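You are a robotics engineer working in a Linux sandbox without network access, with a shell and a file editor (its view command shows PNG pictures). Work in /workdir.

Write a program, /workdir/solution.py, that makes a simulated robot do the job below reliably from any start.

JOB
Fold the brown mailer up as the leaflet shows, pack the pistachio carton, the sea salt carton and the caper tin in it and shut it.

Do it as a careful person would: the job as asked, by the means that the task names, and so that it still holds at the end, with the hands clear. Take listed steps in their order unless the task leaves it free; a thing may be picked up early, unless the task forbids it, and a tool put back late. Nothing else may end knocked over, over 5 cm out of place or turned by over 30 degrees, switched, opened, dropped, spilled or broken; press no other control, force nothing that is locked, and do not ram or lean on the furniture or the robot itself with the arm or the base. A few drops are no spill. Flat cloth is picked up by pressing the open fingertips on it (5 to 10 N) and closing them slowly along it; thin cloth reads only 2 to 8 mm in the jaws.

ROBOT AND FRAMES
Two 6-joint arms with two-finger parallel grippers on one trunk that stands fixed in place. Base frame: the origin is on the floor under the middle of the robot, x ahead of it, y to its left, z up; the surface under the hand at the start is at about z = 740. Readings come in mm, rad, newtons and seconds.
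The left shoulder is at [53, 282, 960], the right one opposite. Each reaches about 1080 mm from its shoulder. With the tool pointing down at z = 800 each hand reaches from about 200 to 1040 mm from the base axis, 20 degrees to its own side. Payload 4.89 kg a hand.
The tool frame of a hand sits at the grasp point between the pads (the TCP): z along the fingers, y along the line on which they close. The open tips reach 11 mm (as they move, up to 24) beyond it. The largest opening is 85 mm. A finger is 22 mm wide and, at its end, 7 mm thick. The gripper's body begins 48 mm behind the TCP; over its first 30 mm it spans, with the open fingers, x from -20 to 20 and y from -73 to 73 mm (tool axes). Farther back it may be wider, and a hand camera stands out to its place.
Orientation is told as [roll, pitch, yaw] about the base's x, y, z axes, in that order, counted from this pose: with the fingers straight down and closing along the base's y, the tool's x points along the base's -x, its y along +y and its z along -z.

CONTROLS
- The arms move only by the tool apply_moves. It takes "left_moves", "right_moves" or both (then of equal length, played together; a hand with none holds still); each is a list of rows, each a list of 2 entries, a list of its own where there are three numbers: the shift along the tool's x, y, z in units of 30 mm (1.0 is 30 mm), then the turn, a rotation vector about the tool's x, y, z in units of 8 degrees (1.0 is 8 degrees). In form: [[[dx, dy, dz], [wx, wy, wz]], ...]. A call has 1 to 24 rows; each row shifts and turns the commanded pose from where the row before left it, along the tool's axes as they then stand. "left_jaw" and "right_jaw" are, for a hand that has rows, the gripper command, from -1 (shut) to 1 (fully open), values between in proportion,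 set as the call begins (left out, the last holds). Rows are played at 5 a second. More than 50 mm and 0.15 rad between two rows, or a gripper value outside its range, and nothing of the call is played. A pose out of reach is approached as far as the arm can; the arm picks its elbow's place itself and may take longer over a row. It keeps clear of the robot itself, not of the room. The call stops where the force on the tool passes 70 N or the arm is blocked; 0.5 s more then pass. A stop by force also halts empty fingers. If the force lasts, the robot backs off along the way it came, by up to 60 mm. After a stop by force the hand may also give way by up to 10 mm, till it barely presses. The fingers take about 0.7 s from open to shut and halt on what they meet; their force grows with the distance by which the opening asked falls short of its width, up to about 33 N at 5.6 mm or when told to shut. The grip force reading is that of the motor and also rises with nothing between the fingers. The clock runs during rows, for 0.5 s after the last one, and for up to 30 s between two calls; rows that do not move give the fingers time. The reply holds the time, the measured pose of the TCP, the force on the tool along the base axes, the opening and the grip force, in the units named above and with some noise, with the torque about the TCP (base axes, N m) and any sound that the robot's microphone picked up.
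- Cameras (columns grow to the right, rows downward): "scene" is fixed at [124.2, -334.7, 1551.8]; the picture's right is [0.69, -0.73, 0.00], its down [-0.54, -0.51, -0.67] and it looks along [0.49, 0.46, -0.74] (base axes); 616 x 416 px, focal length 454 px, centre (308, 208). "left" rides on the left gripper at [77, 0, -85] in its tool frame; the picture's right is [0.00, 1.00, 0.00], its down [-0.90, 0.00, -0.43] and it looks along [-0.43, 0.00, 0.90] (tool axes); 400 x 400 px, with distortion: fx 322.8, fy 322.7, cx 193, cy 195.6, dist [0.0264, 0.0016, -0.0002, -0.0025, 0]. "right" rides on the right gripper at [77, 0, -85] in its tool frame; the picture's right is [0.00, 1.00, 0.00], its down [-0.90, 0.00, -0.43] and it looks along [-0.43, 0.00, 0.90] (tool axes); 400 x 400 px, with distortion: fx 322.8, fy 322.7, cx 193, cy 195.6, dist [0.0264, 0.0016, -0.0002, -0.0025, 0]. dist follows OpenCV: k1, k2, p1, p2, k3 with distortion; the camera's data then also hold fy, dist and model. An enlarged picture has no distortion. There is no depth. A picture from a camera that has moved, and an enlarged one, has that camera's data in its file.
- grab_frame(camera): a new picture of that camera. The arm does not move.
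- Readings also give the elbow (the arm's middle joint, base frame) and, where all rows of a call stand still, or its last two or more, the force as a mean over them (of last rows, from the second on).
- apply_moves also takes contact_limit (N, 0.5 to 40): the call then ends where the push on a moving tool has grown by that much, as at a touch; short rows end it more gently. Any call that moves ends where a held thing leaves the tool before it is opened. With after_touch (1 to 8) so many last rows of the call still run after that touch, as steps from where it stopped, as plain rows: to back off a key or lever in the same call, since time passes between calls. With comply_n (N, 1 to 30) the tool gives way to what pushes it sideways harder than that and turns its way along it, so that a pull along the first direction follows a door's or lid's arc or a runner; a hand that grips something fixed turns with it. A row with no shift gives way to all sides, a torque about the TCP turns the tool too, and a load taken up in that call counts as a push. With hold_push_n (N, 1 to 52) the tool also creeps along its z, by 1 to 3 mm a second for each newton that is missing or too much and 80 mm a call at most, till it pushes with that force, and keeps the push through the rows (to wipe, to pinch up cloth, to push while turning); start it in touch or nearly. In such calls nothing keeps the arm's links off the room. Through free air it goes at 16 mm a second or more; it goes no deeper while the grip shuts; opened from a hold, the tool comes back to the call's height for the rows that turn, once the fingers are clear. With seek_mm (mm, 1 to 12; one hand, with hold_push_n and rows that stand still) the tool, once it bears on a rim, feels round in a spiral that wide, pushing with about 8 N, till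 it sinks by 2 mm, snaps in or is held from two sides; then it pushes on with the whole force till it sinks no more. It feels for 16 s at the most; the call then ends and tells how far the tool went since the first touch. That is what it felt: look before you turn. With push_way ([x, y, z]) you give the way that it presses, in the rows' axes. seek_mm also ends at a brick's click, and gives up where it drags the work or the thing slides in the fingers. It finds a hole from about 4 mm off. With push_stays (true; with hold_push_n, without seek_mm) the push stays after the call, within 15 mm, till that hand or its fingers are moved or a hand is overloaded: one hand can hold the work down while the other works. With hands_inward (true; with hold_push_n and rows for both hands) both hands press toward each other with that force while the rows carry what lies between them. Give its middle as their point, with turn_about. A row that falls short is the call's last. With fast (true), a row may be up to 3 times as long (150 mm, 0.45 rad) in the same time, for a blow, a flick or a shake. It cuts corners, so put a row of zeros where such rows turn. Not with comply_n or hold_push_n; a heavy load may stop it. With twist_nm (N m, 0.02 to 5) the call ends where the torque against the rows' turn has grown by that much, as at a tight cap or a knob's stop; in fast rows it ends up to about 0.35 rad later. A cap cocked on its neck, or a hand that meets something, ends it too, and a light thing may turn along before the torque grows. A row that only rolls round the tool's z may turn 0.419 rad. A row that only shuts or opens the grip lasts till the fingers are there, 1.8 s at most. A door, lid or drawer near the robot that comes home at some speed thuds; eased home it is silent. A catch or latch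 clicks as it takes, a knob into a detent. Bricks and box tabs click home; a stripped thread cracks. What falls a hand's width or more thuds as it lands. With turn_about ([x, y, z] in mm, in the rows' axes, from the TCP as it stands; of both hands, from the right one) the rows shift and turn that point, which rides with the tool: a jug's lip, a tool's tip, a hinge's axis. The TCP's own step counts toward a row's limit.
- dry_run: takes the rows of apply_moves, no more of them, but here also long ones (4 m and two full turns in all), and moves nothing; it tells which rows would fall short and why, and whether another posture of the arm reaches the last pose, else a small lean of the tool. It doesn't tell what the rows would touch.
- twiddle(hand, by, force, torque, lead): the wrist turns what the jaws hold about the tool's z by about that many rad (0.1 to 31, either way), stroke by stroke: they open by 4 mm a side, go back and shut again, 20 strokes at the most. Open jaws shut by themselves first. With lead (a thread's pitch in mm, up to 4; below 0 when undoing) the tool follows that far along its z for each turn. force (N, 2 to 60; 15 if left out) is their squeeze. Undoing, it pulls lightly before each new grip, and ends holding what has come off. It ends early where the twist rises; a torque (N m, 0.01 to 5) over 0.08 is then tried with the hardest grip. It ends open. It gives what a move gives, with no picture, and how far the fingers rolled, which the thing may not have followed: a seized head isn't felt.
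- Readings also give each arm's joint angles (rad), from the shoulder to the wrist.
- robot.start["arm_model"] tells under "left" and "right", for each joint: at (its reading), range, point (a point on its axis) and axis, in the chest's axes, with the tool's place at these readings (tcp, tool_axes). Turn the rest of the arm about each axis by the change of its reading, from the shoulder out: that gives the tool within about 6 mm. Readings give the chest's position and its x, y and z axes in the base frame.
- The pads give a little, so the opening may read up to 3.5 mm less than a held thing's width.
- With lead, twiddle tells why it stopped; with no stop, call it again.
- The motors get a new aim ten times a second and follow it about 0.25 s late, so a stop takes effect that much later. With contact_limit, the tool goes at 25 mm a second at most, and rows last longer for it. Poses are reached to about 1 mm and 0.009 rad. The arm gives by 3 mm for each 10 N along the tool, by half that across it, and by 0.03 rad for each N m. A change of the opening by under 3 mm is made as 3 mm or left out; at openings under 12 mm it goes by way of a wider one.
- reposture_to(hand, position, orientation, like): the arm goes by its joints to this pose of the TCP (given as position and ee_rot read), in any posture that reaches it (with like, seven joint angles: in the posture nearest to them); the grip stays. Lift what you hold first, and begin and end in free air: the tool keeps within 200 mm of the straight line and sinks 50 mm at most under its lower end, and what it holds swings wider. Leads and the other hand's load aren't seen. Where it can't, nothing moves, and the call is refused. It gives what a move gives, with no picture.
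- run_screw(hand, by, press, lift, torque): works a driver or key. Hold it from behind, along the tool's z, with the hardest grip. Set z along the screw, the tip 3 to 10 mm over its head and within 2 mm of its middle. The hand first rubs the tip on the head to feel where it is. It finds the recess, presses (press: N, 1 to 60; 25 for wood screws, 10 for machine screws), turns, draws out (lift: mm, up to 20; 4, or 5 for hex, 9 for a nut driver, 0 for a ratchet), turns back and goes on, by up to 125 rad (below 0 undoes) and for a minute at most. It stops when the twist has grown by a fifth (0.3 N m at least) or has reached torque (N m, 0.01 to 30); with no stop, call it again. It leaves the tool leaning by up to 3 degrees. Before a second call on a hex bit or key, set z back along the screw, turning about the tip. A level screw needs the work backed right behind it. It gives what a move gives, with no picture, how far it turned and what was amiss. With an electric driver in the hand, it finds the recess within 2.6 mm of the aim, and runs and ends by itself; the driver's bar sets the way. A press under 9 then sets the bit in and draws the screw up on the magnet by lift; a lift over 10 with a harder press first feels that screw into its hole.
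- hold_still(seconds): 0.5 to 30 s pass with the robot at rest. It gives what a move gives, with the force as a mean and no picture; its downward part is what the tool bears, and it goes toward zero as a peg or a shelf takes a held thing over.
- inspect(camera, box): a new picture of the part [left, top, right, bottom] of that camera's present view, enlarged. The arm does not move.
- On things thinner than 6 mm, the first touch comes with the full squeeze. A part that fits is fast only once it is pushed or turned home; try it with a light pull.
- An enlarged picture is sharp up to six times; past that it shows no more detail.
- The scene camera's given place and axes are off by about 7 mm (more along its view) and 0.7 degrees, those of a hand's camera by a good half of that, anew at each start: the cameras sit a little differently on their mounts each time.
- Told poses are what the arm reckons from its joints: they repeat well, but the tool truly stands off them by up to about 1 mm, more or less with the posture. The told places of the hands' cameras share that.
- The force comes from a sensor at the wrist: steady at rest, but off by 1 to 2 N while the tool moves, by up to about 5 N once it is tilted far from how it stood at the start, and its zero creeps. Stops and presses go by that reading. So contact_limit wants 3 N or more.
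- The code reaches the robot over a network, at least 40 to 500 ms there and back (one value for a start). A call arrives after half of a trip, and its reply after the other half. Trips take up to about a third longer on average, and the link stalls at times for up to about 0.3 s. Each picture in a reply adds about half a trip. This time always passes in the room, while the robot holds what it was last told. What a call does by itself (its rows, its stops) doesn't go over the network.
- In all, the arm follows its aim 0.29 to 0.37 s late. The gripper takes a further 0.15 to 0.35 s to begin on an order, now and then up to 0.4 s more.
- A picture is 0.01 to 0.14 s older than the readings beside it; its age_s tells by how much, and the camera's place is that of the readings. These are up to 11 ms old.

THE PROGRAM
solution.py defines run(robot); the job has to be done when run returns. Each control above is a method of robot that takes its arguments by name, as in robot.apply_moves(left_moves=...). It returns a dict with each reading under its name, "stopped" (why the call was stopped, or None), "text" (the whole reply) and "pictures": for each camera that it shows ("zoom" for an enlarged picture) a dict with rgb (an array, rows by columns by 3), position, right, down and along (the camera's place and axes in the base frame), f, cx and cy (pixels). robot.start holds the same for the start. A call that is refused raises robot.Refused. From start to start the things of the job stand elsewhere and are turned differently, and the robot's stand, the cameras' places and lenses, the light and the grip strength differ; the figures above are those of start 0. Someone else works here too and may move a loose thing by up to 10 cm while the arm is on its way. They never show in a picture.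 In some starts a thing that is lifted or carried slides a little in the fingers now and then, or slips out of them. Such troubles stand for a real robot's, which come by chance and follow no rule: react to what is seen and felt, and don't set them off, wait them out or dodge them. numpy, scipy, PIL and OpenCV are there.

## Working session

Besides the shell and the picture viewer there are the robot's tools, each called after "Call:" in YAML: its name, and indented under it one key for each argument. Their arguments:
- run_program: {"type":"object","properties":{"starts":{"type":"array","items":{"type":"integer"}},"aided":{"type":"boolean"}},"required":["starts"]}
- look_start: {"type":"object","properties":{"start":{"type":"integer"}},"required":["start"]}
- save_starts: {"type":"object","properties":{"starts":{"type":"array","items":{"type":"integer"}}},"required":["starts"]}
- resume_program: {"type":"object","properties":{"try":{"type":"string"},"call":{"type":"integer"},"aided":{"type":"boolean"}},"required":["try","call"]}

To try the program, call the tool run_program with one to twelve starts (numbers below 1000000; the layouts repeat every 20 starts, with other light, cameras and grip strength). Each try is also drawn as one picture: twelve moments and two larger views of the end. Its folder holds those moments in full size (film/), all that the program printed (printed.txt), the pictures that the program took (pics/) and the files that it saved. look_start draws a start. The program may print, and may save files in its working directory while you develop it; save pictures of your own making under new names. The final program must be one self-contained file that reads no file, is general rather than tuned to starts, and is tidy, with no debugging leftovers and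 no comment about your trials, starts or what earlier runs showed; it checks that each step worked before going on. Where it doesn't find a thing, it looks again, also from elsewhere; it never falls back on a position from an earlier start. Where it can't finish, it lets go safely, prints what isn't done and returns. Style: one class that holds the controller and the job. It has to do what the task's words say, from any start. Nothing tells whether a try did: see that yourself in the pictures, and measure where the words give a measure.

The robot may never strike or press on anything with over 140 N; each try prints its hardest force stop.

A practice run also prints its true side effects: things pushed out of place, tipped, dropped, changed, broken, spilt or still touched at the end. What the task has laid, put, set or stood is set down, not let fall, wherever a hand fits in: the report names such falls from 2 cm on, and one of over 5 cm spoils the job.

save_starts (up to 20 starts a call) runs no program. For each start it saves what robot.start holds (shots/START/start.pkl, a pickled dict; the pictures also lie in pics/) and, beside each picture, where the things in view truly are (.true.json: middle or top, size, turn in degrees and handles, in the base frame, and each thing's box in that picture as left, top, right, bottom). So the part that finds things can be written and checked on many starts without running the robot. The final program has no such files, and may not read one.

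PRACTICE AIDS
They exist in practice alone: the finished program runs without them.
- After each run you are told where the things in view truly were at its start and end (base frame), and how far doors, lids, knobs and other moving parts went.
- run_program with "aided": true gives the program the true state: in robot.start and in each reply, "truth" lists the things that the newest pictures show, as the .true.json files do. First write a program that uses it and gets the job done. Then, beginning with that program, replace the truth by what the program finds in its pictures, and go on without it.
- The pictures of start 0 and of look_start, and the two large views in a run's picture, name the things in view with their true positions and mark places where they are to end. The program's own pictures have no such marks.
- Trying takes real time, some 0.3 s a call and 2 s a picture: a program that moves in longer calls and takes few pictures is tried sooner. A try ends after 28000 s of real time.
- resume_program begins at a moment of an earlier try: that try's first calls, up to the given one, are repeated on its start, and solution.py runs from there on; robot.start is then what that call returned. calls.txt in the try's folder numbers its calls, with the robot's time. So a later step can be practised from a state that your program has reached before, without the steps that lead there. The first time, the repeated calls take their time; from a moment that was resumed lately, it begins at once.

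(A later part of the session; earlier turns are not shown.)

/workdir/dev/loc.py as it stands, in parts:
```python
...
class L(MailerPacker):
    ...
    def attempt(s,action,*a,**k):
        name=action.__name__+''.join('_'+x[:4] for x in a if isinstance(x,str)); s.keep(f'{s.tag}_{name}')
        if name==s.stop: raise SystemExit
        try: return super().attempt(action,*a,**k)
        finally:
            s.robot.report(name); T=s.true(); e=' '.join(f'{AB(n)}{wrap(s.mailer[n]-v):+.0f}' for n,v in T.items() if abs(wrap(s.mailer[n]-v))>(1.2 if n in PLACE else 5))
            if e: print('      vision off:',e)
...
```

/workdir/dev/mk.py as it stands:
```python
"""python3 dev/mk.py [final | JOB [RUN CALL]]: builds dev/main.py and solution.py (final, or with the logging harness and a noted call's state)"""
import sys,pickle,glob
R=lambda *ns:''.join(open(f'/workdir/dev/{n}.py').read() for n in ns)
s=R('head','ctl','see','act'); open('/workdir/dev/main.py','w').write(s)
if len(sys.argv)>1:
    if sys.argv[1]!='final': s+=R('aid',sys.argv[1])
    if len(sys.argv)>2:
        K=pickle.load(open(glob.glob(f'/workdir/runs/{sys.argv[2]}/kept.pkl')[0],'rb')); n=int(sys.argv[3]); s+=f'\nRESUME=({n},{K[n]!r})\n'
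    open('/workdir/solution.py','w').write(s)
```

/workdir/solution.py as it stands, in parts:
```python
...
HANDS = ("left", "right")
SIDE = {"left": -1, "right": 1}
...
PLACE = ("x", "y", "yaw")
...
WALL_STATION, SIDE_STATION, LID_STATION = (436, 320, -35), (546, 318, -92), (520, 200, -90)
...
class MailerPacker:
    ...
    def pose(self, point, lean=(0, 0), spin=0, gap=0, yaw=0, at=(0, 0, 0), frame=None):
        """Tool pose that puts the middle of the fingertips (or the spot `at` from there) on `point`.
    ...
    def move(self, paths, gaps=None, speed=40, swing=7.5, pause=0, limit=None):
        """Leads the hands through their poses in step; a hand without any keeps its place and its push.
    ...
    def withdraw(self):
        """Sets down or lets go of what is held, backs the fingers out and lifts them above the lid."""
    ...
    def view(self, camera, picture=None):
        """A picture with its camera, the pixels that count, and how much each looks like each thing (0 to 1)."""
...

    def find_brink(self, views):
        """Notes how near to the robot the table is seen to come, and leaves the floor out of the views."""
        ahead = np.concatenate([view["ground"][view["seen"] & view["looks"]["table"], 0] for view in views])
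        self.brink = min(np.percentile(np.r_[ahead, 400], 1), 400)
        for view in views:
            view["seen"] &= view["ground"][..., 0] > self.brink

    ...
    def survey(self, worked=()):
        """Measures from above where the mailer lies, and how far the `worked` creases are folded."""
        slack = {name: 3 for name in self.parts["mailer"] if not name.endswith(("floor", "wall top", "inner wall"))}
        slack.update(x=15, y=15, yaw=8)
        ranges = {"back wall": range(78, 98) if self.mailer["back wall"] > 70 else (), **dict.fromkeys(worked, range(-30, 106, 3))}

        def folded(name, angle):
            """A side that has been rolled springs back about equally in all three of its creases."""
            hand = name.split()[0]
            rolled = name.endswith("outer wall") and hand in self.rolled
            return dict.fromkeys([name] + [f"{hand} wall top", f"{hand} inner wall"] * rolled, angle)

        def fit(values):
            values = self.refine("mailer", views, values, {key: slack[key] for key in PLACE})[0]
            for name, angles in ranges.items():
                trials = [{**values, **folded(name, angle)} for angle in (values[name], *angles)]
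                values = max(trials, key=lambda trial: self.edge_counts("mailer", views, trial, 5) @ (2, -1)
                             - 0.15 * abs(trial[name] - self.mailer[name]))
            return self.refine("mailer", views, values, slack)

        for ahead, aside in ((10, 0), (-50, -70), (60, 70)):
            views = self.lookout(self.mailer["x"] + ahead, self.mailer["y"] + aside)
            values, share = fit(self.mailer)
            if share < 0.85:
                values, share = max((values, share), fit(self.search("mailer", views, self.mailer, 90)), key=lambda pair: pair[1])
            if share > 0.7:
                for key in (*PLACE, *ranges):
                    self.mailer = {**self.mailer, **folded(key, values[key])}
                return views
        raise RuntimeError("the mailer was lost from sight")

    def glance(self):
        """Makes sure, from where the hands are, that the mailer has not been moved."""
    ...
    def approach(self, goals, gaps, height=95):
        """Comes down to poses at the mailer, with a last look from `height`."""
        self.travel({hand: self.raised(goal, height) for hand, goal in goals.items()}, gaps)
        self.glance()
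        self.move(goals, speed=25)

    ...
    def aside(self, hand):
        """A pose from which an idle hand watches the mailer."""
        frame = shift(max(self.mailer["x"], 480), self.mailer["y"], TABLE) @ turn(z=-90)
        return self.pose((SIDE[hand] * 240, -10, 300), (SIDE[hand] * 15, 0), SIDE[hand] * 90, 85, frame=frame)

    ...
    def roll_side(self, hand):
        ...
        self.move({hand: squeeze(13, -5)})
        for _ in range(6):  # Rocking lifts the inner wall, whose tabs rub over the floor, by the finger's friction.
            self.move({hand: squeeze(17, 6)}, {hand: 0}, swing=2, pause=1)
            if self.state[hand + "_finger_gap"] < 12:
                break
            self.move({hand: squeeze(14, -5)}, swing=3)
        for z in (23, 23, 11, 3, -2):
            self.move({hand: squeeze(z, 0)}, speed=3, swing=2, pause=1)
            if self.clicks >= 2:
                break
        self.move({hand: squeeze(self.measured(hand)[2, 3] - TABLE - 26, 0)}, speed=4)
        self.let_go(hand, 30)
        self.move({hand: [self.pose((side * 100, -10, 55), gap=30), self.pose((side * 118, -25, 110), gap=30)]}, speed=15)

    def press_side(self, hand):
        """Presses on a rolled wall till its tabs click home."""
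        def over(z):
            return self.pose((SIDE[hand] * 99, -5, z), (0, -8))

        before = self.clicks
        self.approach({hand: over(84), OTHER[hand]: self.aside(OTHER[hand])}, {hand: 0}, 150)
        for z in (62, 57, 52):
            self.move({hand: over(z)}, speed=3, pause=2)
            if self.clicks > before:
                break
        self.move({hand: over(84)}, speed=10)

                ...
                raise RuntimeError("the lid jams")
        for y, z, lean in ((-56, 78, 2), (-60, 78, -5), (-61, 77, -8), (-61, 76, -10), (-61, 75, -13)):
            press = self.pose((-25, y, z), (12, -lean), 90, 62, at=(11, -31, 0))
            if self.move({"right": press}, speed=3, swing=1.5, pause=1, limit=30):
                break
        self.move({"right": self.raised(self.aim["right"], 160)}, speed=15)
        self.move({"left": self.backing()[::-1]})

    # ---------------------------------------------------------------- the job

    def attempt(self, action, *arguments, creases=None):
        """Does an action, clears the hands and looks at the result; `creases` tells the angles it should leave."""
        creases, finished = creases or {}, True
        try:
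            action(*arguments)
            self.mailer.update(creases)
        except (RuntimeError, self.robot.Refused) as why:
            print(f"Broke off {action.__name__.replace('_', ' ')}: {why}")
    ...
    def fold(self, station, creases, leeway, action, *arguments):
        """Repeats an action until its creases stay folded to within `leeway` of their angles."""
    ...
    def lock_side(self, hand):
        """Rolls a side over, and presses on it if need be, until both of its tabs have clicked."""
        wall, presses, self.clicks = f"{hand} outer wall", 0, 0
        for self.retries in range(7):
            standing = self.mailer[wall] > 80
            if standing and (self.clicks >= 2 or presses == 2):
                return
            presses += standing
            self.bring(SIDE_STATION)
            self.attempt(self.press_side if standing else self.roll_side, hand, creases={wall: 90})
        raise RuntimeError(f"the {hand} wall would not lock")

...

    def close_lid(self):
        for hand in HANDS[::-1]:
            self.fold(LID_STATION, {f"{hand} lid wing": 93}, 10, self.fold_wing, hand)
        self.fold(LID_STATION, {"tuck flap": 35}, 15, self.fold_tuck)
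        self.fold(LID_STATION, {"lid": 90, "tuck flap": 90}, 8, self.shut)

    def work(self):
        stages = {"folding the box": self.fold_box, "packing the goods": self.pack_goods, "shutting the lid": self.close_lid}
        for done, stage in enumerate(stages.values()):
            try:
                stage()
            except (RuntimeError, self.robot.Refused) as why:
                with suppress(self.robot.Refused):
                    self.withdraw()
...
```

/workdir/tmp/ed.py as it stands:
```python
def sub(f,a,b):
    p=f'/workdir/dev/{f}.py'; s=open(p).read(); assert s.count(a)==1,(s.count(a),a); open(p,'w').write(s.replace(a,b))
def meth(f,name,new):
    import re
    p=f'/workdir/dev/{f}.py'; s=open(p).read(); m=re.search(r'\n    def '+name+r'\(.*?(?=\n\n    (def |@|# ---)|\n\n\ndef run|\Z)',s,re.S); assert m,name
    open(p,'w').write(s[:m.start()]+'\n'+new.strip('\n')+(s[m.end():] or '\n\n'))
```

View /workdir/tmp/a.png

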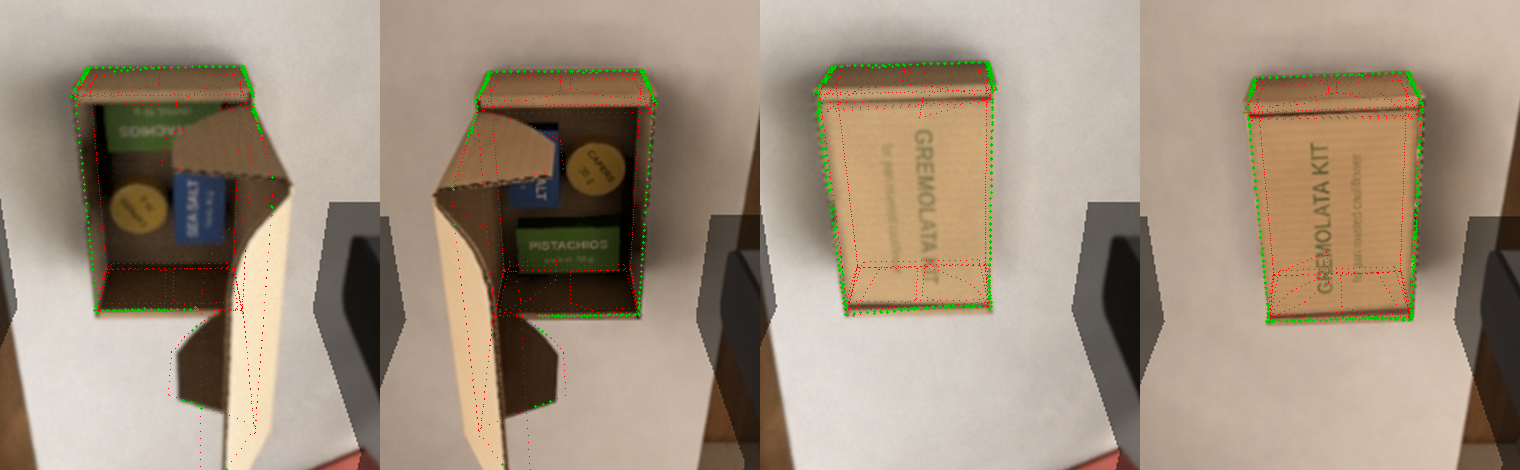

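```bash
cd /workdir/tmp && cat > e7.py <<'E'
from ed import *
sub('act','''    def find_brink(self, views):''','''    def side_views(self):
        """Pictures along the box from both ends, in which a lid that is ajar stands out."""
        self.move({hand: self.pose((side * 212, -15, 165), (side * 35, 0), side * 90, 85) for hand, side in SIDE.items()}, pause=1)
        return [self.view(hand) for hand in HANDS]

    def find_brink(self, views):''')
sub('act','''        ranges = {"back wall": range(78, 98) if self.mailer["back wall"] > 70 else (), **dict.fromkeys(worked, range(-30, 106, 3))}
''','''        ranges = {"back wall": range(78, 98)} if self.mailer["back wall"] > 70 and len(self.rolled) < 2 else {}
        ranges.update(dict.fromkeys(worked, range(-30, 106, 3)))
''')
sub('act','''            if share > 0.7:
                for key in''','''            if share > 0.7:
                if "lid" in worked:
                    self.mailer = {**self.mailer, **{key: values[key] for key in PLACE}}
                    views += self.side_views()
                    self.withdraw()
                    values, _ = fit(self.mailer)
                for key in''')
sub('act','''        before = self.clicks
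        self.approach({hand: over(84)''','''        self.approach({hand: over(84)''')
sub('act','''            if self.clicks > before:''','''            if self.clicks >= 2:''')
sub('act','''"""Rolls a side over, and presses on it if need be, until both of its tabs have clicked."""''','''"""Rolls a side over and presses on it until both of its tabs have clicked."""''')
sub('act','''if standing and (self.clicks >= 2 or presses == 2):''','''if standing and presses >= (1 if self.clicks >= 2 else 2):''')
sub('act','''    # ---------------------------------------------------------------- the job
''','''    def press_lid(self):
        """Presses home a lid whose tuck flap is in but that stands ajar."""
        def over(z):
            return self.pose((25, -48, z), (0, -8))

        self.approach({"right": over(125), "left": self.aside("left")}, {"right": 0}, 170)
        self.move({"right": over(63)}, speed=3, pause=3, limit=40)
        self.move({"right": over(125)}, speed=10)

    # ---------------------------------------------------------------- the job
''')
meth('act','close_lid','''
    def close_lid(self):
        for _ in range(5):
            if self.mailer["lid"] < 15:
                for hand in HANDS[::-1]:
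                    self.fold(LID_STATION, {f"{hand} lid wing": 93}, 10, self.fold_wing, hand)
                if self.mailer["tuck flap"] < 20:
                    self.fold(LID_STATION, {"tuck flap": 35}, 15, self.fold_tuck)
            self.attempt(self.press_lid if self.mailer["lid"] > 68 else self.shut, creases={"lid": 90, "tuck flap": 90})
            if self.mailer["lid"] > 86:
                return
        raise RuntimeError("the lid would not stay shut")
''')
E
python3 e7.py; cd ..; python3 dev/mk.py job; python3 -c "import ast;ast.parse(open('solution.py').read())"; cat dev/loc.py | head -80
```

```text
import sys,os,pickle,json,glob,numpy as np
os.system('python3 /workdir/dev/mk.py') if not os.environ.get('NOMK') else 0
sys.path.insert(0,'/workdir/dev'); np.set_printoptions(precision=1,suppress=True,linewidth=200)
from sim import Sim
import main; from main import *
cv2.setNumThreads(1)
AB=lambda n:''.join(w[0] for w in n.split()) if ' ' in n else n
class L(MailerPacker):
    stop=None; tag='x'; count=0
    def true(s):
        M,a,g=s.robot.truth(); return {**a,'x':M[0,3],'y':M[1,3],'yaw':heading(M)}
    def attempt(s,action,*a,**k):
        name=action.__name__+''.join('_'+x[:4] for x in a if isinstance(x,str)); s.keep(f'{s.tag}_{name}')
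        if name==s.stop: raise SystemExit
        try: return super().attempt(action,*a,**k)
        finally:
            s.robot.report(name); T=s.true(); e=' '.join(f'{AB(n)}{wrap(s.mailer[n]-v):+.0f}' for n,v in T.items() if abs(wrap(s.mailer[n]-v))>(1.2 if n in PLACE else 5))
            if e: print('      vision off:',e)
    def keep(s,n): pickle.dump((s.robot.save(),{k:v for k,v in s.__dict__.items() if k not in('robot','state','parts','stop','tag')}),open(f'/workdir/tmp/st/{n}.pkl','wb'))
def layout(i):
    T={t['name']:t for f in glob.glob(f'/workdir/shots/{i}/**/*.true.json',recursive=True) for t in (lambda j:j if isinstance(j,list) else j['things'])(json.load(open(f)))}
    P=lambda n:(*T[n]['centre'][:2],T[n]['yaw'])
    return dict(mp=P('brown mailer'),board=P('red parts board' if 'red parts board' in T else 'sea salt carton'),leaf=P('mailer leaflet') if 'mailer leaflet' in T else (max(900,P('brown mailer')[0]+450),290,-90))
def make(i,n=None,**k):
    r=Sim(**{**layout(i),**k}); p=L(r); p.tag=str(i)
    if n: b,d=pickle.load(open(f'/workdir/tmp/st/{i}_{n}.pkl','rb')); r.load(b); p.__dict__.update(d); p.state=r.start; r.near={}; r.touch={}; p.tag='x'
    return r,p
if __name__=='__main__':
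    for i in sys.argv[1].split(','):
        r,p=make(int(i)); p.stop=(sys.argv+[None])[2]; print('== layout',i)
        try: p.work()
        except SystemExit: pass
```

Call:
run_program:
  starts: [0,1,2,6,7,9,10,12,13,14]
  aided: true

```text
start 0: the program ran to its end; ended at 373 s after 149 calls; force stops 0; side effects: none; picture: runs/034_start0/film.png
truly, at the start (base frame, mm): brown mailer middle [585.0, 229.0, 741.0], turned -99.0 degrees; pistachio carton middle [642.0, -101.0, 759.0], turned 147.0 degrees; brown mailer inside top [589.0, 228.0, 743.0], turned -99.0 degrees; sea salt carton middle [602.0, -170.0, 758.0], turned 150.0 degrees; caper tin middle [559.0, -244.0, 758.0], turned 150.0 degrees; brown mailer back wall middle [682.0, 213.0, 741.0], turned to -0.0 degrees (shut 90.0, open 0.0); brown mailer left back ear middle [701.0, 340.0, 741.0], turned to 0.0 degrees (shut 90.0, open 0.0); brown mailer lid middle [777.0, 197.0, 741.0], turned to 0.0 degrees (shut 90.0, open 0.0); brown mailer left outer wall middle [607.0, 364.0, 741.0], turned to 0.0 degrees (shut 90.0, open 0.0); brown mailer left lid wing middle [796.0, 313.0, 741.0], turned to 0.0 degrees (shut 90.0, open 0.0); brown mailer left wall top middle [613.0, 401.0, 741.0], turned to 0.0 degrees (shut 90.0, open 0.0); brown mailer right back ear middle [660.0, 86.0, 741.0], turned to 0.0 degrees (shut 90.0, open 0.0); brown mailer front wall middle [488.0, 244.0, 741.0], turned to 0.0 degrees (shut 90.0, open 0.0); brown mailer left inner wall middle [619.0, 438.0, 741.0], turned to 0.0 degrees (shut 90.0, open 0.0); brown mailer right outer wall middle [563.0, 93.0, 741.0], turned to 0.0 degrees (shut 90.0, open 0.0); brown mailer right lid wing middle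 [759.0, 81.0, 741.0], turned to 0.0 degrees (shut 90.0, open 0.0)
truly, at the end (base frame, mm): brown mailer middle [545.0, 319.0, 741.0], turned -92.0 degrees; pistachio carton middle [642.0, -101.0, 759.0], turned 147.0 degrees; brown mailer inside top [549.0, 319.0, 743.0], turned -92.0 degrees; sea salt carton middle [602.0, -170.0, 758.0], turned 150.0 degrees; caper tin middle [559.0, -244.0, 758.0], turned 150.0 degrees; brown mailer tuck flap middle [631.0, 317.0, 964.0], turned to 1.0 degrees (shut 90.0, open 0.0); brown mailer right lid wing middle [619.0, 200.0, 872.0], turned to 0.0 degrees (shut 90.0, open 0.0); brown mailer left lid wing middle [626.0, 435.0, 872.0], turned to 0.0 degrees (shut 90.0, open 0.0); brown mailer lid middle [622.0, 317.0, 871.0], turned to 0.1 degrees (shut 90.0, open 0.0); brown mailer right back ear middle [581.0, 215.0, 777.0], turned to 84.1 degrees (shut 90.0, open 0.0); brown mailer left back ear middle [587.0, 418.0, 777.0], turned to 90.3 degrees (shut 90.0, open 0.0); brown mailer left front ear middle [510.0, 420.0, 776.0], turned to 90.4 degrees (shut 90.0, open 0.0); brown mailer right front ear middle [505.0, 217.0, 776.0], turned to 83.3 degrees (shut 90.0, open 0.0); brown mailer left outer wall middle [549.0, 457.0, 742.0], turned to 0.0 degrees (shut 90.0, open 0.0); brown mailer right outer wall middle [542.0, 182.0, 742.0], turned to 0.0 degrees (shut 90.0, open 0.0); brown mailer back wall middle [613.0, 317.0, 775.0], turned to 84.2 degrees (shut 90.0, open 0.0)
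truly, parts that move: brown mailer back wall turns from 90 (shut) to 0 (open) degrees: -0 at the start, -0 to 154 on the way, 84.2 at the end; brown mailer left back ear turns from 90 (shut) to 0 (open) degrees: 0 at the start, -52 to 165.7 on the way, 90.3 at the end; brown mailer lid turns from 90 (shut) to 0 (open) degrees: 0 at the start, -4.6 to 10.8 on the way, 0.1 at the end; brown mailer left outer wall turns from 90 (shut) to 0 (open) degrees: 0 at the start, 0 to 0 on the way, 0 at the end; brown mailer left lid wing turns from 90 (shut) to 0 (open) degrees: 0 at the start, 0 to 0 on the way, 0 at the end; brown mailer left wall top turns from 90 (shut) to 0 (open) degrees: 0 at the start, -0.4 to 0 on the way, -0.4 at the end; brown mailer right back ear turns from 90 (shut) to 0 (open) degrees: 0 at the start, -52 to 164.1 on the way, 84.1 at the end; brown mailer front wall turns from 90 (shut) to 0 (open) degrees: 0 at the start, 0 to 154.6 on the way, 85.7 at the end

start 1: the program ran to its end; ended at 923 s after 461 calls; force stops 0; side effects: none; picture: runs/034_start1/film.png
truly, at the start (base frame, mm): brown mailer middle [469.0, 190.0, 741.0], turned -121.0 degrees; pistachio carton middle [459.0, -162.0, 759.0], turned -144.0 degrees; brown mailer inside top [472.0, 188.0, 743.0], turned -121.0 degrees; sea salt carton middle [509.0, -224.0, 758.0], turned -141.0 degrees; caper tin middle [563.0, -291.0, 758.0], turned -141.0 degrees; red parts board middle [509.0, -224.0, 744.0], turned -141.0 degrees; brown mailer back wall middle [553.0, 140.0, 741.0], turned to -0.0 degrees (shut 90.0, open 0.0); brown mailer left outer wall middle [539.0, 308.0, 741.0], turned to 0.0 degrees (shut 90.0, open 0.0); brown mailer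 left back ear middle [618.0, 251.0, 741.0], turned to 0.0 degrees (shut 90.0, open 0.0); brown mailer left wall top middle [558.0, 340.0, 741.0], turned to 0.0 degrees (shut 90.0, open 0.0); brown mailer front wall middle [385.0, 240.0, 741.0], turned to 0.0 degrees (shut 90.0, open 0.0); brown mailer right lid wing middle [577.0, -11.0, 741.0], turned to 0.0 degrees (shut 90.0, open 0.0); brown mailer left front ear middle [451.0, 350.0, 741.0], turned to -0.0 degrees (shut 90.0, open 0.0); brown mailer lid middle [636.0, 91.0, 741.0], turned to -0.0 degrees (shut 90.0, open 0.0); brown mailer left inner wall middle [577.0, 372.0, 741.0], turned to 0.0 degrees (shut 90.0, open 0.0); brown mailer left lid wing middle [697.0, 192.0, 741.0], turned to 0.0 degrees (shut 90.0, open 0.0)
truly, at the end (base frame, mm): brown mailer middle [519.0, 201.0, 741.0], turned -90.0 degrees; brown mailer left wall top middle [518.0, 301.0, 809.0], turned to 93.8 degrees (shut 90.0, open 0.0); brown mailer right wall top middle [520.0, 101.0, 810.0], turned to 85.3 degrees (shut 90.0, open 0.0); brown mailer left outer wall middle [518.0, 305.0, 776.0], turned to 89.6 degrees (shut 90.0, open 0.0); brown mailer right outer wall middle [520.0, 98.0, 776.0], turned to 89.6 degrees (shut 90.0, open 0.0); brown mailer left lid wing middle [519.0, 293.0, 782.0], turned to 91.1 degrees (shut 90.0, open 0.0); brown mailer right lid wing middle [520.0, 110.0, 782.0], turned to 91.5 degrees (shut 90.0, open 0.0); brown mailer right inner wall middle [520.0, 105.0, 777.0], turned to 94.1 degrees (shut 90.0, open 0.0); brown mailer left inner wall middle [518.0, 298.0, 776.0], turned to 85.6 degrees (shut 90.0, open 0.0); brown mailer lid middle [519.0, 201.0, 807.0], turned to 91.1 degrees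 (shut 90.0, open 0.0); red parts board middle [509.0, -225.0, 744.0], turned -141.0 degrees; brown mailer front wall middle [455.0, 201.0, 775.0], turned to 89.3 degrees (shut 90.0, open 0.0); brown mailer tuck flap middle [458.0, 201.0, 774.0], turned to 88.5 degrees (shut 90.0, open 0.0); brown mailer back wall middle [582.0, 202.0, 776.0], turned to 91.0 degrees (shut 90.0, open 0.0)
truly, parts that move: brown mailer back wall turns from 90 (shut) to 0 (open) degrees: -0 at the start, -0 to 154.4 on the way, 91 at the end; brown mailer left outer wall turns from 90 (shut) to 0 (open) degrees: 0 at the start, 0 to 90.8 on the way, 89.6 at the end; brown mailer left back ear turns from 90 (shut) to 0 (open) degrees: 0 at the start, -53.5 to 165.3 on the way, 89.6 at the end; brown mailer left wall top turns from 90 (shut) to 0 (open) degrees: 0 at the start, -0.5 to 99.7 on the way, 93.8 at the end; brown mailer front wall turns from 90 (shut) to 0 (open) degrees: 0 at the start, 0 to 155.3 on the way, 89.3 at the end; brown mailer right lid wing turns from 90 (shut) to 0 (open) degrees: 0 at the start, 0 to 167.1 on the way, 91.5 at the end; brown mailer left front ear turns from 90 (shut) to 0 (open) degrees: -0 at the start, -59.6 to 163 on the way, 89.6 at the end; brown mailer lid turns from 90 (shut) to 0 (open) degrees: -0 at the start, -5.2 to 91.1 on the way, 91.1 at the end

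start 2: the program ran to its end; ended at 949 s after 450 calls; force stops 0; side effects: none; picture: runs/034_start2/film.png
truly, at the start (base frame, mm): brown mailer middle [501.0, 102.0, 741.0], turned -97.0 degrees; pistachio carton middle [604.0, -171.0, 759.0], turned 152.0 degrees; brown mailer inside top [505.0, 101.0, 743.0], turned -97.0 degrees; sea salt carton middle [571.0, -243.0, 758.0], turned 155.0 degrees; caper tin middle [535.0, -321.0, 758.0], turned 155.0 degrees; brown mailer back wall middle [598.0, 89.0, 741.0], turned to -0.0 degrees (shut 90.0, open 0.0); red parts board middle [571.0, -243.0, 744.0], turned 155.0 degrees; brown mailer left back ear middle [613.0, 217.0, 741.0], turned to 0.0 degrees (shut 90.0, open 0.0); brown mailer left outer wall middle [518.0, 238.0, 741.0], turned to 0.0 degrees (shut 90.0, open 0.0); brown mailer front wall middle [404.0, 114.0, 741.0], turned to 0.0 degrees (shut 90.0, open 0.0); brown mailer lid middle [694.0, 77.0, 741.0], turned to 0.0 degrees (shut 90.0, open 0.0); brown mailer right back ear middle [581.0, -38.0, 741.0], turned to 0.0 degrees (shut 90.0, open 0.0); brown mailer right outer wall middle [484.0, -35.0, 741.0], turned to 0.0 degrees (shut 90.0, open 0.0); brown mailer left wall top middle [523.0, 275.0, 741.0], turned to 0.0 degrees (shut 90.0, open 0.0); brown mailer left lid wing middle [709.0, 194.0, 741.0], turned to 0.0 degrees (shut 90.0, open 0.0); brown mailer left front ear middle [421.0, 241.0, 741.0], turned to -0.0 degrees (shut 90.0, open 0.0)
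truly, at the end (base frame, mm): brown mailer middle [520.0, 202.0, 741.0], turned -91.0 degrees; brown mailer right wall top middle [519.0, 102.0, 810.0], turned to 80.7 degrees (shut 90.0, open 0.0); brown mailer left wall top middle [522.0, 302.0, 809.0], turned to 91.5 degrees (shut 90.0, open 0.0); brown mailer left outer wall middle [522.0, 306.0, 776.0], turned to 89.6 degrees (shut 90.0, open 0.0); brown mailer right outer wall middle [519.0, 99.0, 776.0], turned to 89.7 degrees (shut 90.0, open 0.0); brown mailer left lid wing middle [522.0, 293.0, 782.0], turned to 91.4 degrees (shut 90.0, open 0.0); brown mailer right lid wing middle [520.0, 111.0, 782.0], turned to 91.9 degrees (shut 90.0, open 0.0); brown mailer right inner wall middle [519.0, 106.0, 777.0], turned to 98.6 degrees (shut 90.0, open 0.0); brown mailer left inner wall middle [522.0, 298.0, 776.0], turned to 87.9 degrees (shut 90.0, open 0.0); brown mailer lid middle [521.0, 202.0, 807.0], turned to 91.2 degrees (shut 90.0, open 0.0); brown mailer front wall middle [456.0, 203.0, 775.0], turned to 89.3 degrees (shut 90.0, open 0.0); brown mailer tuck flap middle [459.0, 203.0, 774.0], turned to 88.5 degrees (shut 90.0, open 0.0); red parts board middle [571.0, -244.0, 744.0], turned 155.0 degrees; brown mailer back wall middle [584.0, 201.0, 776.0], turned to 91.0 degrees (shut 90.0, open 0.0)
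truly, parts that move: brown mailer back wall turns from 90 (shut) to 0 (open) degrees: -0 at the start, -0 to 154.2 on the way, 91 at the end; brown mailer left back ear turns from 90 (shut) to 0 (open) degrees: 0 at the start, -52.5 to 165 on the way, 89.6 at the end; brown mailer left outer wall turns from 90 (shut) to 0 (open) degrees: 0 at the start, 0 to 90.5 on the way, 89.6 at the end; brown mailer front wall turns from 90 (shut) to 0 (open) degrees: 0 at the start, 0 to 154.5 on the way, 89.3 at the end; brown mailer lid turns from 90 (shut) to 0 (open) degrees: 0 at the start, -4.9 to 91.2 on the way, 91.2 at the end; brown mailer right back ear turns from 90 (shut) to 0 (open) degrees: 0 at the start, -52.5 to 162.7 on the way, 89.6 at the end; brown mailer right outer wall turns from 90 (shut) to 0 (open) degrees: 0 at the start, 0 to 90.8 on the way, 89.7 at the end; brown mailer left wall top turns from 90 (shut) to 0 (open) degrees: 0 at the start, -0.4 to 99.7 on the way, 91.5 at the end

start 6: the program ran to its end; ended at 920 s after 473 calls; force stops 0; side effects: none; picture: runs/034_start6/film.png
truly, at the start (base frame, mm): brown mailer middle [515.0, 249.0, 741.0], turned -102.0 degrees; pistachio carton middle [566.0, -114.0, 759.0], turned -121.0 degrees; brown mailer inside top [518.0, 248.0, 743.0], turned -102.0 degrees; sea salt carton middle [637.0, -152.0, 758.0], turned -118.0 degrees; caper tin middle [712.0, -192.0, 758.0], turned -118.0 degrees; brown mailer back wall middle [611.0, 229.0, 741.0], turned to -0.0 degrees (shut 90.0, open 0.0); brown mailer left back ear middle [635.0, 355.0, 741.0], turned to 0.0 degrees (shut 90.0, open 0.0); brown mailer left lid wing middle [730.0, 324.0, 741.0], turned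 to 0.0 degrees (shut 90.0, open 0.0); brown mailer lid middle [705.0, 209.0, 741.0], turned to 0.0 degrees (shut 90.0, open 0.0); brown mailer left outer wall middle [542.0, 383.0, 741.0], turned to 0.0 degrees (shut 90.0, open 0.0); red parts board middle [637.0, -152.0, 744.0], turned -118.0 degrees; brown mailer left wall top middle [550.0, 420.0, 741.0], turned to 0.0 degrees (shut 90.0, open 0.0); brown mailer tuck flap middle [796.0, 190.0, 741.0], turned to -0.0 degrees (shut 90.0, open 0.0); brown mailer right lid wing middle [682.0, 94.0, 741.0], turned to 0.0 degrees (shut 90.0, open 0.0); brown mailer right back ear middle [583.0, 103.0, 741.0], turned to 0.0 degrees (shut 90.0, open 0.0); brown mailer left inner wall middle [558.0, 456.0, 741.0], turned to 0.0 degrees (shut 90.0, open 0.0)
truly, at the end (base frame, mm): brown mailer right wall top middle [515.0, 105.0, 810.0], turned to 81.0 degrees (shut 90.0, open 0.0); brown mailer left wall top middle [518.0, 305.0, 809.0], turned to 91.9 degrees (shut 90.0, open 0.0); brown mailer right outer wall middle [515.0, 102.0, 776.0], turned to 89.7 degrees (shut 90.0, open 0.0); brown mailer left outer wall middle [518.0, 309.0, 776.0], turned to 89.6 degrees (shut 90.0, open 0.0); brown mailer right lid wing middle [515.0, 115.0, 782.0], turned to 93.2 degrees (shut 90.0, open 0.0); brown mailer left lid wing middle [518.0, 296.0, 782.0], turned to 93.2 degrees (shut 90.0, open 0.0); brown mailer right inner wall middle [515.0, 109.0, 777.0], turned to 98.3 degrees (shut 90.0, open 0.0); brown mailer left inner wall middle [518.0, 301.0, 776.0], turned to 87.5 degrees (shut 90.0, open 0.0); brown mailer lid middle [517.0, 205.0, 807.0], turned to 91.1 degrees (shut 90.0, open 0.0); red parts board middle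 [637.0, -152.0, 744.0], turned -118.0 degrees; brown mailer front wall middle [452.0, 206.0, 775.0], turned to 89.3 degrees (shut 90.0, open 0.0); brown mailer tuck flap middle [455.0, 206.0, 774.0], turned to 88.5 degrees (shut 90.0, open 0.0); brown mailer back wall middle [580.0, 204.0, 776.0], turned to 91.0 degrees (shut 90.0, open 0.0)
truly, parts that move: brown mailer back wall turns from 90 (shut) to 0 (open) degrees: -0 at the start, -0 to 153.7 on the way, 91 at the end; brown mailer left back ear turns from 90 (shut) to 0 (open) degrees: 0 at the start, -51 to 163.6 on the way, 89.6 at the end; brown mailer left lid wing turns from 90 (shut) to 0 (open) degrees: 0 at the start, 0 to 166.6 on the way, 93.2 at the end; brown mailer lid turns from 90 (shut) to 0 (open) degrees: 0 at the start, -4.6 to 91.1 on the way, 91.1 at the end; brown mailer left outer wall turns from 90 (shut) to 0 (open) degrees: 0 at the start, 0 to 90.9 on the way, 89.6 at the end; brown mailer left wall top turns from 90 (shut) to 0 (open) degrees: 0 at the start, -0.5 to 99.6 on the way, 91.9 at the end; brown mailer tuck flap turns from 90 (shut) to 0 (open) degrees: -0 at the start, -0 to 109 on the way, 88.5 at the end; brown mailer right lid wing turns from 90 (shut) to 0 (open) degrees: 0 at the start, 0 to 171.4 on the way, 93.2 at the end

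start 7: the program ran to its end; ended at 991 s after 423 calls; force stops 0; side effects: none; picture: runs/034_start7/film.png
truly, at the start (base frame, mm): brown mailer middle [459.0, 185.0, 741.0], turned -94.0 degrees; pistachio carton middle [478.0, -195.0, 759.0], turned -120.0 degrees; brown mailer inside top [463.0, 185.0, 743.0], turned -94.0 degrees; sea salt carton middle [550.0, -231.0, 758.0], turned -117.0 degrees; caper tin middle [626.0, -269.0, 758.0], turned -117.0 degrees; red parts board middle [550.0, -231.0, 744.0], turned -117.0 degrees; brown mailer left lid wing middle [662.0, 287.0, 741.0], turned to 0.0 degrees (shut 90.0, open 0.0); brown mailer lid middle [653.0, 170.0, 741.0], turned to 0.0 degrees (shut 90.0, open 0.0); brown mailer left back ear middle [565.0, 306.0, 741.0], turned to 0.0 degrees (shut 90.0, open 0.0); brown mailer back wall middle [557.0, 178.0, 741.0], turned to -0.0 degrees (shut 90.0, open 0.0); brown mailer tuck flap middle [745.0, 163.0, 741.0], turned to -0.0 degrees (shut 90.0, open 0.0); mailer leaflet middle [878.0, -10.0, 873.0], turned -100.0 degrees; brown mailer left outer wall middle [469.0, 322.0, 741.0], turned to 0.0 degrees (shut 90.0, open 0.0); brown mailer right lid wing middle [644.0, 53.0, 741.0], turned to 0.0 degrees (shut 90.0, open 0.0); brown mailer left wall top middle [472.0, 359.0, 741.0], turned to 0.0 degrees (shut 90.0, open 0.0); brown mailer right back ear middle [545.0, 49.0, 741.0], turned to 0.0 degrees (shut 90.0, open 0.0)
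truly, at the end (base frame, mm): brown mailer middle [520.0, 204.0, 741.0], turned -91.0 degrees; pistachio carton middle [522.0, 267.0, 754.0], turned 180.0 degrees; brown mailer inside top [524.0, 204.0, 743.0], turned -91.0 degrees; sea salt carton middle [548.0, 183.0, 753.0], turned -91.0 degrees; caper tin middle [492.0, 184.0, 753.0], turned -118.0 degrees; brown mailer tuck flap middle [554.0, 203.0, 953.0], turned to 48.2 degrees (shut 90.0, open 0.0); brown mailer right lid wing middle [553.0, 113.0, 872.0], turned to 93.5 degrees (shut 90.0, open 0.0); brown mailer left lid wing middle [557.0, 294.0, 872.0], turned to 93.0 degrees (shut 90.0, open 0.0); brown mailer lid middle [581.0, 203.0, 872.0], turned to 1.2 degrees (shut 90.0, open 0.0); brown mailer right wall top middle [519.0, 104.0, 810.0], turned to 79.9 degrees (shut 90.0, open 0.0); brown mailer left wall top middle [522.0, 304.0, 810.0], turned to 90.0 degrees (shut 90.0, open 0.0); brown mailer right inner wall middle [519.0, 108.0, 777.0], turned to 99.4 degrees (shut 90.0, open 0.0); brown mailer right outer wall middle [519.0, 101.0, 776.0], turned to 89.7 degrees (shut 90.0, open 0.0); brown mailer left outer wall middle [522.0, 308.0, 776.0], turned to 89.6 degrees (shut 90.0, open 0.0); brown mailer left inner wall middle [522.0, 300.0, 776.0], turned to 89.4 degrees (shut 90.0, open 0.0); brown mailer left front ear middle [487.0, 305.0, 774.0], turned to 89.6 degrees (shut 90.0, open 0.0)
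truly, parts that move: brown mailer left lid wing turns from 90 (shut) to 0 (open) degrees: 0 at the start, 0 to 168.1 on the way, 93 at the end; brown mailer lid turns from 90 (shut) to 0 (open) degrees: 0 at the start, -4.4 to 10.9 on the way, 1.2 at the end; brown mailer left back ear turns from 90 (shut) to 0 (open) degrees: 0 at the start, -48.8 to 164.2 on the way, 89.6 at the end; brown mailer back wall turns from 90 (shut) to 0 (open) degrees: -0 at the start, -0 to 153.1 on the way, 91.1 at the end; brown mailer tuck flap turns from 90 (shut) to 0 (open) degrees: -0 at the start, -0 to 95.2 on the way, 48.2 at the end; brown mailer left outer wall turns from 90 (shut) to 0 (open) degrees: 0 at the start, 0 to 90.5 on the way, 89.6 at the end; brown mailer right lid wing turns from 90 (shut) to 0 (open) degrees: 0 at the start, 0 to 169.2 on the way, 93.5 at the end; brown mailer left wall top turns from 90 (shut) to 0 (open) degrees: 0 at the start, -0.5 to 99.6 on the way, 90 at the end

start 9: the program ran to its end; ended at 1076 s after 471 calls; force stops 0; side effects: none; picture: runs/034_start9/film.png
truly, at the start (base frame, mm): brown mailer middle [502.0, 193.0, 741.0], turned -28.0 degrees; pistachio carton middle [541.0, -163.0, 759.0], turned -68.0 degrees; brown mailer inside top [504.0, 197.0, 743.0], turned -28.0 degrees; sea salt carton middle [614.0, -129.0, 758.0], turned -65.0 degrees; caper tin middle [690.0, -92.0, 758.0], turned -65.0 degrees; brown mailer tuck flap middle [636.0, 447.0, 741.0], turned to -0.0 degrees (shut 90.0, open 0.0); brown mailer lid middle [593.0, 365.0, 741.0], turned to 0.0 degrees (shut 90.0, open 0.0); brown mailer right lid wing middle [697.0, 311.0, 741.0], turned to 0.0 degrees (shut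 90.0, open 0.0); red parts board middle [614.0, -129.0, 744.0], turned -65.0 degrees; brown mailer back wall middle [548.0, 280.0, 741.0], turned to -0.0 degrees (shut 90.0, open 0.0); brown mailer right back ear middle [661.0, 218.0, 741.0], turned to 0.0 degrees (shut 90.0, open 0.0); brown mailer left lid wing middle [489.0, 421.0, 741.0], turned to 0.0 degrees (shut 90.0, open 0.0); brown mailer left back ear middle [433.0, 339.0, 741.0], turned to 0.0 degrees (shut 90.0, open 0.0); mailer leaflet middle [920.0, 203.0, 873.0], turned -100.0 degrees; brown mailer right outer wall middle [624.0, 129.0, 741.0], turned to 0.0 degrees (shut 90.0, open 0.0); brown mailer right front ear middle [571.0, 47.0, 741.0], turned to -0.0 degrees (shut 90.0, open 0.0)
truly, at the end (base frame, mm): brown mailer middle [518.0, 204.0, 741.0], turned -90.0 degrees; brown mailer right wall top middle [518.0, 104.0, 810.0], turned to 84.4 degrees (shut 90.0, open 0.0); brown mailer left wall top middle [518.0, 304.0, 809.0], turned to 92.4 degrees (shut 90.0, open 0.0); brown mailer right outer wall middle [518.0, 101.0, 776.0], turned to 89.6 degrees (shut 90.0, open 0.0); brown mailer left outer wall middle [518.0, 308.0, 776.0], turned to 89.6 degrees (shut 90.0, open 0.0); brown mailer right lid wing middle [519.0, 113.0, 782.0], turned to 92.3 degrees (shut 90.0, open 0.0); brown mailer left lid wing middle [519.0, 295.0, 782.0], turned to 93.1 degrees (shut 90.0, open 0.0); brown mailer right inner wall middle [518.0, 108.0, 777.0], turned to 95.0 degrees (shut 90.0, open 0.0); brown mailer left inner wall middle [518.0, 301.0, 776.0], turned to 86.9 degrees (shut 90.0, open 0.0); red parts board middle [614.0, -129.0, 744.0], turned -65.0 degrees; brown mailer lid middle [519.0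, 204.0, 807.0], turned to 91.5 degrees (shut 90.0, open 0.0); brown mailer front wall middle [454.0, 204.0, 775.0], turned to 89.7 degrees (shut 90.0, open 0.0); brown mailer tuck flap middle [457.0, 204.0, 774.0], turned to 88.1 degrees (shut 90.0, open 0.0); brown mailer back wall middle [581.0, 204.0, 776.0], turned to 90.6 degrees (shut 90.0, open 0.0)
truly, parts that move: brown mailer tuck flap turns from 90 (shut) to 0 (open) degrees: -0 at the start, -0.6 to 106.7 on the way, 88.1 at the end; brown mailer lid turns from 90 (shut) to 0 (open) degrees: 0 at the start, -4.8 to 91.5 on the way, 91.5 at the end; brown mailer right lid wing turns from 90 (shut) to 0 (open) degrees: 0 at the start, 0 to 166.8 on the way, 92.3 at the end; brown mailer back wall turns from 90 (shut) to 0 (open) degrees: -0 at the start, -0 to 154.1 on the way, 90.6 at the end; brown mailer right back ear turns from 90 (shut) to 0 (open) degrees: 0 at the start, -52.4 to 162.2 on the way, 89.6 at the end; brown mailer left lid wing turns from 90 (shut) to 0 (open) degrees: 0 at the start, 0 to 168.4 on the way, 93.1 at the end; brown mailer left back ear turns from 90 (shut) to 0 (open) degrees: 0 at the start, -52.4 to 164 on the way, 89.6 at the end; brown mailer right outer wall turns from 90 (shut) to 0 (open) degrees: 0 at the start, 0 to 90.6 on the way, 89.6 at the end

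start 10: the program ran to its end; ended at 696 s after 302 calls; force stops 0; side effects: none; picture: runs/034_start10/film.png
truly, at the start (base frame, mm): brown mailer middle [488.0, 144.0, 741.0], turned -55.0 degrees; pistachio carton middle [543.0, -327.0, 759.0], turned -11.0 degrees; brown mailer inside top [492.0, 147.0, 743.0], turned -55.0 degrees; sea salt carton middle [554.0, -248.0, 758.0], turned -8.0 degrees; caper tin middle [566.0, -164.0, 758.0], turned -8.0 degrees; brown mailer back wall middle [569.0, 201.0, 741.0], turned to -0.0 degrees (shut 90.0, open 0.0); red parts board middle [554.0, -248.0, 744.0], turned -8.0 degrees; vinegar cruet middle [575.0, -590.0, 785.0], turned 90.0 degrees; brown mailer right back ear middle [641.0, 95.0, 741.0], turned to 0.0 degrees (shut 90.0, open 0.0); brown mailer right outer wall middle [567.0, 32.0, 741.0], turned to 0.0 degrees (shut 90.0, open 0.0); brown mailer lid middle [648.0, 256.0, 741.0], turned to -0.0 degrees (shut 90.0, open 0.0); brown mailer front wall middle [408.0, 88.0, 741.0], turned to 0.0 degrees (shut 90.0, open 0.0); brown mailer left back ear middle [494.0, 305.0, 741.0], turned to 0.0 degrees (shut 90.0, open 0.0); brown mailer left outer wall middle [409.0, 257.0, 741.0], turned to 0.0 degrees (shut 90.0, open 0.0); brown mailer right wall top middle [589.0, 1.0, 741.0], turned to 0.0 degrees (shut 90.0, open 0.0); brown mailer right lid wing middle [716.0, 160.0, 741.0], turned to 0.0 degrees (shut 90.0, open 0.0)
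truly, at the end (base frame, mm): brown mailer middle [521.0, 199.0, 741.0], turned -90.0 degrees; pistachio carton middle [522.0, 226.0, 754.0], turned -1.0 degrees; brown mailer inside top [525.0, 199.0, 743.0], turned -90.0 degrees; sea salt carton middle [554.0, -248.0, 758.0], turned -8.0 degrees; caper tin middle [566.0, -164.0, 758.0], turned -8.0 degrees; brown mailer tuck flap middle [588.0, 199.0, 965.0], turned to 1.0 degrees (shut 90.0, open 0.0); brown mailer right lid wing middle [586.0, 81.0, 873.0], turned to 0.0 degrees (shut 90.0, open 0.0); brown mailer left lid wing middle [588.0, 316.0, 873.0], turned to 0.0 degrees (shut 90.0, open 0.0); brown mailer lid middle [587.0, 199.0, 872.0], turned to -0.2 degrees (shut 90.0, open 0.0); brown mailer left wall top middle [522.0, 299.0, 810.0], turned to 89.1 degrees (shut 90.0, open 0.0); brown mailer right wall top middle [520.0, 99.0, 810.0], turned to 86.6 degrees (shut 90.0, open 0.0); brown mailer left outer wall middle [522.0, 303.0, 776.0], turned to 89.6 degrees (shut 90.0, open 0.0); brown mailer right outer wall middle [520.0, 96.0, 776.0], turned to 89.6 degrees (shut 90.0, open 0.0); brown mailer left inner wall middle [522.0, 296.0, 776.0], turned to 90.3 degrees (shut 90.0, open 0.0); brown mailer right inner wall middle [520.0, 103.0, 776.0], turned to 92.8 degrees (shut 90.0, open 0.0); brown mailer left back ear middle [557.0, 299.0, 775.0], turned to 89.6 degrees (shut 90.0, open 0.0)
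truly, parts that move: brown mailer back wall turns from 90 (shut) to 0 (open) degrees: -0 at the start, -0 to 154.1 on the way, 89.3 at the end; brown mailer right back ear turns from 90 (shut) to 0 (open) degrees: 0 at the start, -52.4 to 163.1 on the way, 89.6 at the end; brown mailer right outer wall turns from 90 (shut) to 0 (open) degrees: 0 at the start, 0 to 90.4 on the way, 89.6 at the end; brown mailer lid turns from 90 (shut) to 0 (open) degrees: -0 at the start, -4.8 to 10.9 on the way, -0.2 at the end; brown mailer front wall turns from 90 (shut) to 0 (open) degrees: 0 at the start, 0 to 154.9 on the way, 90 at the end; brown mailer left back ear turns from 90 (shut) to 0 (open) degrees: 0 at the start, -52.4 to 164.6 on the way, 89.6 at the end; brown mailer left outer wall turns from 90 (shut) to 0 (open) degrees: 0 at the start, 0 to 90.5 on the way, 89.6 at the end; brown mailer right wall top turns from 90 (shut) to 0 (open) degrees: 0 at the start, -0.5 to 97.9 on the way, 86.6 at the end

start 12: the program ran to its end; ended at 945 s after 462 calls; force stops 0; side effects: none; picture: runs/034_start12/film.png
truly, at the start (base frame, mm): brown mailer middle [460.0, 101.0, 741.0], turned -81.0 degrees; pistachio carton middle [529.0, -312.0, 759.0], turned -44.0 degrees; brown mailer inside top [464.0, 102.0, 743.0], turned -81.0 degrees; sea salt carton middle [581.0, -251.0, 758.0], turned -41.0 degrees; caper tin middle [637.0, -187.0, 758.0], turned -41.0 degrees; red parts board middle [581.0, -251.0, 744.0], turned -41.0 degrees; brown mailer back wall middle [557.0, 116.0, 741.0], turned to -0.0 degrees (shut 90.0, open 0.0); brown mailer lid middle [652.0, 132.0, 741.0], turned to -0.0 degrees (shut 90.0, open 0.0); brown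 mailer left lid wing middle [634.0, 248.0, 741.0], turned to 0.0 degrees (shut 90.0, open 0.0); brown mailer right inner wall middle [494.0, -108.0, 741.0], turned to 0.0 degrees (shut 90.0, open 0.0); brown mailer left back ear middle [535.0, 243.0, 741.0], turned to 0.0 degrees (shut 90.0, open 0.0); brown mailer tuck flap middle [744.0, 146.0, 741.0], turned to -0.0 degrees (shut 90.0, open 0.0); brown mailer right lid wing middle [672.0, 16.0, 741.0], turned to 0.0 degrees (shut 90.0, open 0.0); brown mailer right back ear middle [576.0, -11.0, 741.0], turned to 0.0 degrees (shut 90.0, open 0.0); brown mailer right wall top middle [488.0, -72.0, 741.0], turned to 0.0 degrees (shut 90.0, open 0.0); brown mailer left outer wall middle [438.0, 237.0, 741.0], turned to 0.0 degrees (shut 90.0, open 0.0)
truly, at the end (base frame, mm): brown mailer middle [521.0, 204.0, 741.0], turned -92.0 degrees; caper tin middle [494.0, 184.0, 753.0], turned -42.0 degrees; brown mailer right wall top middle [518.0, 104.0, 810.0], turned to 80.8 degrees (shut 90.0, open 0.0); brown mailer left wall top middle [524.0, 304.0, 809.0], turned to 93.2 degrees (shut 90.0, open 0.0); brown mailer right lid wing middle [516.0, 113.0, 799.0], turned to 92.4 degrees (shut 90.0, open 0.0); brown mailer left lid wing middle [521.0, 295.0, 799.0], turned to 92.8 degrees (shut 90.0, open 0.0); brown mailer right outer wall middle [518.0, 101.0, 776.0], turned to 89.7 degrees (shut 90.0, open 0.0); brown mailer left outer wall middle [524.0, 307.0, 776.0], turned to 89.6 degrees (shut 90.0, open 0.0); brown mailer right inner wall middle [518.0, 108.0, 777.0], turned to 98.5 degrees (shut 90.0, open 0.0); brown mailer lid middle [525.0, 204.0, 824.0], turned to 77.6 degrees (shut 90.0, open 0.0);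 brown mailer tuck flap middle [462.0, 206.0, 807.0], turned to 98.7 degrees (shut 90.0, open 0.0); brown mailer front wall middle [457.0, 206.0, 775.0], turned to 89.7 degrees (shut 90.0, open 0.0); brown mailer back wall middle [586.0, 202.0, 776.0], turned to 89.2 degrees (shut 90.0, open 0.0); red parts board middle [581.0, -252.0, 744.0], turned -41.0 degrees
truly, parts that move: brown mailer back wall turns from 90 (shut) to 0 (open) degrees: -0 at the start, -0 to 154.2 on the way, 89.2 at the end; brown mailer lid turns from 90 (shut) to 0 (open) degrees: -0 at the start, -5 to 77.9 on the way, 77.6 at the end; brown mailer left lid wing turns from 90 (shut) to 0 (open) degrees: 0 at the start, 0 to 168.3 on the way, 92.8 at the end; brown mailer right inner wall turns from 90 (shut) to 0 (open) degrees: 0 at the start, 0 to 112.9 on the way, 98.5 at the end; brown mailer left back ear turns from 90 (shut) to 0 (open) degrees: 0 at the start, -52.7 to 164.3 on the way, 89.6 at the end; brown mailer tuck flap turns from 90 (shut) to 0 (open) degrees: -0 at the start, -0 to 108 on the way, 98.7 at the end; brown mailer right lid wing turns from 90 (shut) to 0 (open) degrees: 0 at the start, 0 to 168.4 on the way, 92.4 at the end; brown mailer right back ear turns from 90 (shut) to 0 (open) degrees: 0 at the start, -52.7 to 163.5 on the way, 89.6 at the end

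start 13: the program ran to its end; ended at 895 s after 473 calls; force stops 0; side effects: none; picture: runs/034_start13/film.png
truly, at the start (base frame, mm): brown mailer middle [434.0, 198.0, 741.0], turned 24.0 degrees; pistachio carton middle [452.0, -61.0, 759.0], turned -120.0 degrees; brown mailer inside top [432.0, 202.0, 743.0], turned 24.0 degrees; sea salt carton middle [524.0, -97.0, 758.0], turned -117.0 degrees; caper tin middle [600.0, -135.0, 758.0], turned -117.0 degrees; brown mailer right wall top middle [593.0, 271.0, 741.0], turned to 0.0 degrees (shut 90.0, open 0.0); brown mailer right inner wall middle [626.0, 286.0, 741.0], turned to 0.0 degrees (shut 90.0, open 0.0); brown mailer right outer wall middle [559.0, 255.0, 741.0], turned to 0.0 degrees (shut 90.0, open 0.0); brown mailer right front ear middle [591.0, 164.0, 741.0], turned to -0.0 degrees (shut 90.0, open 0.0); brown mailer right back ear middle [511.0, 340.0, 741.0], turned to 0.0 degrees (shut 90.0, open 0.0); red parts board middle [524.0, -97.0, 744.0], turned -117.0 degrees; brown mailer front wall middle [474.0, 109.0, 741.0], turned to 0.0 degrees (shut 90.0, open 0.0); brown mailer back wall middle [393.0, 288.0, 741.0], turned to -0.0 degrees (shut 90.0, open 0.0); brown mailer right lid wing middle [460.0, 425.0, 741.0], turned to 0.0 degrees (shut 90.0, open 0.0); brown mailer lid middle [353.0, 375.0, 741.0], turned to 0.0 degrees (shut 90.0, open 0.0); mailer leaflet middle [904.0, 130.0, 873.0], turned -102.0 degrees
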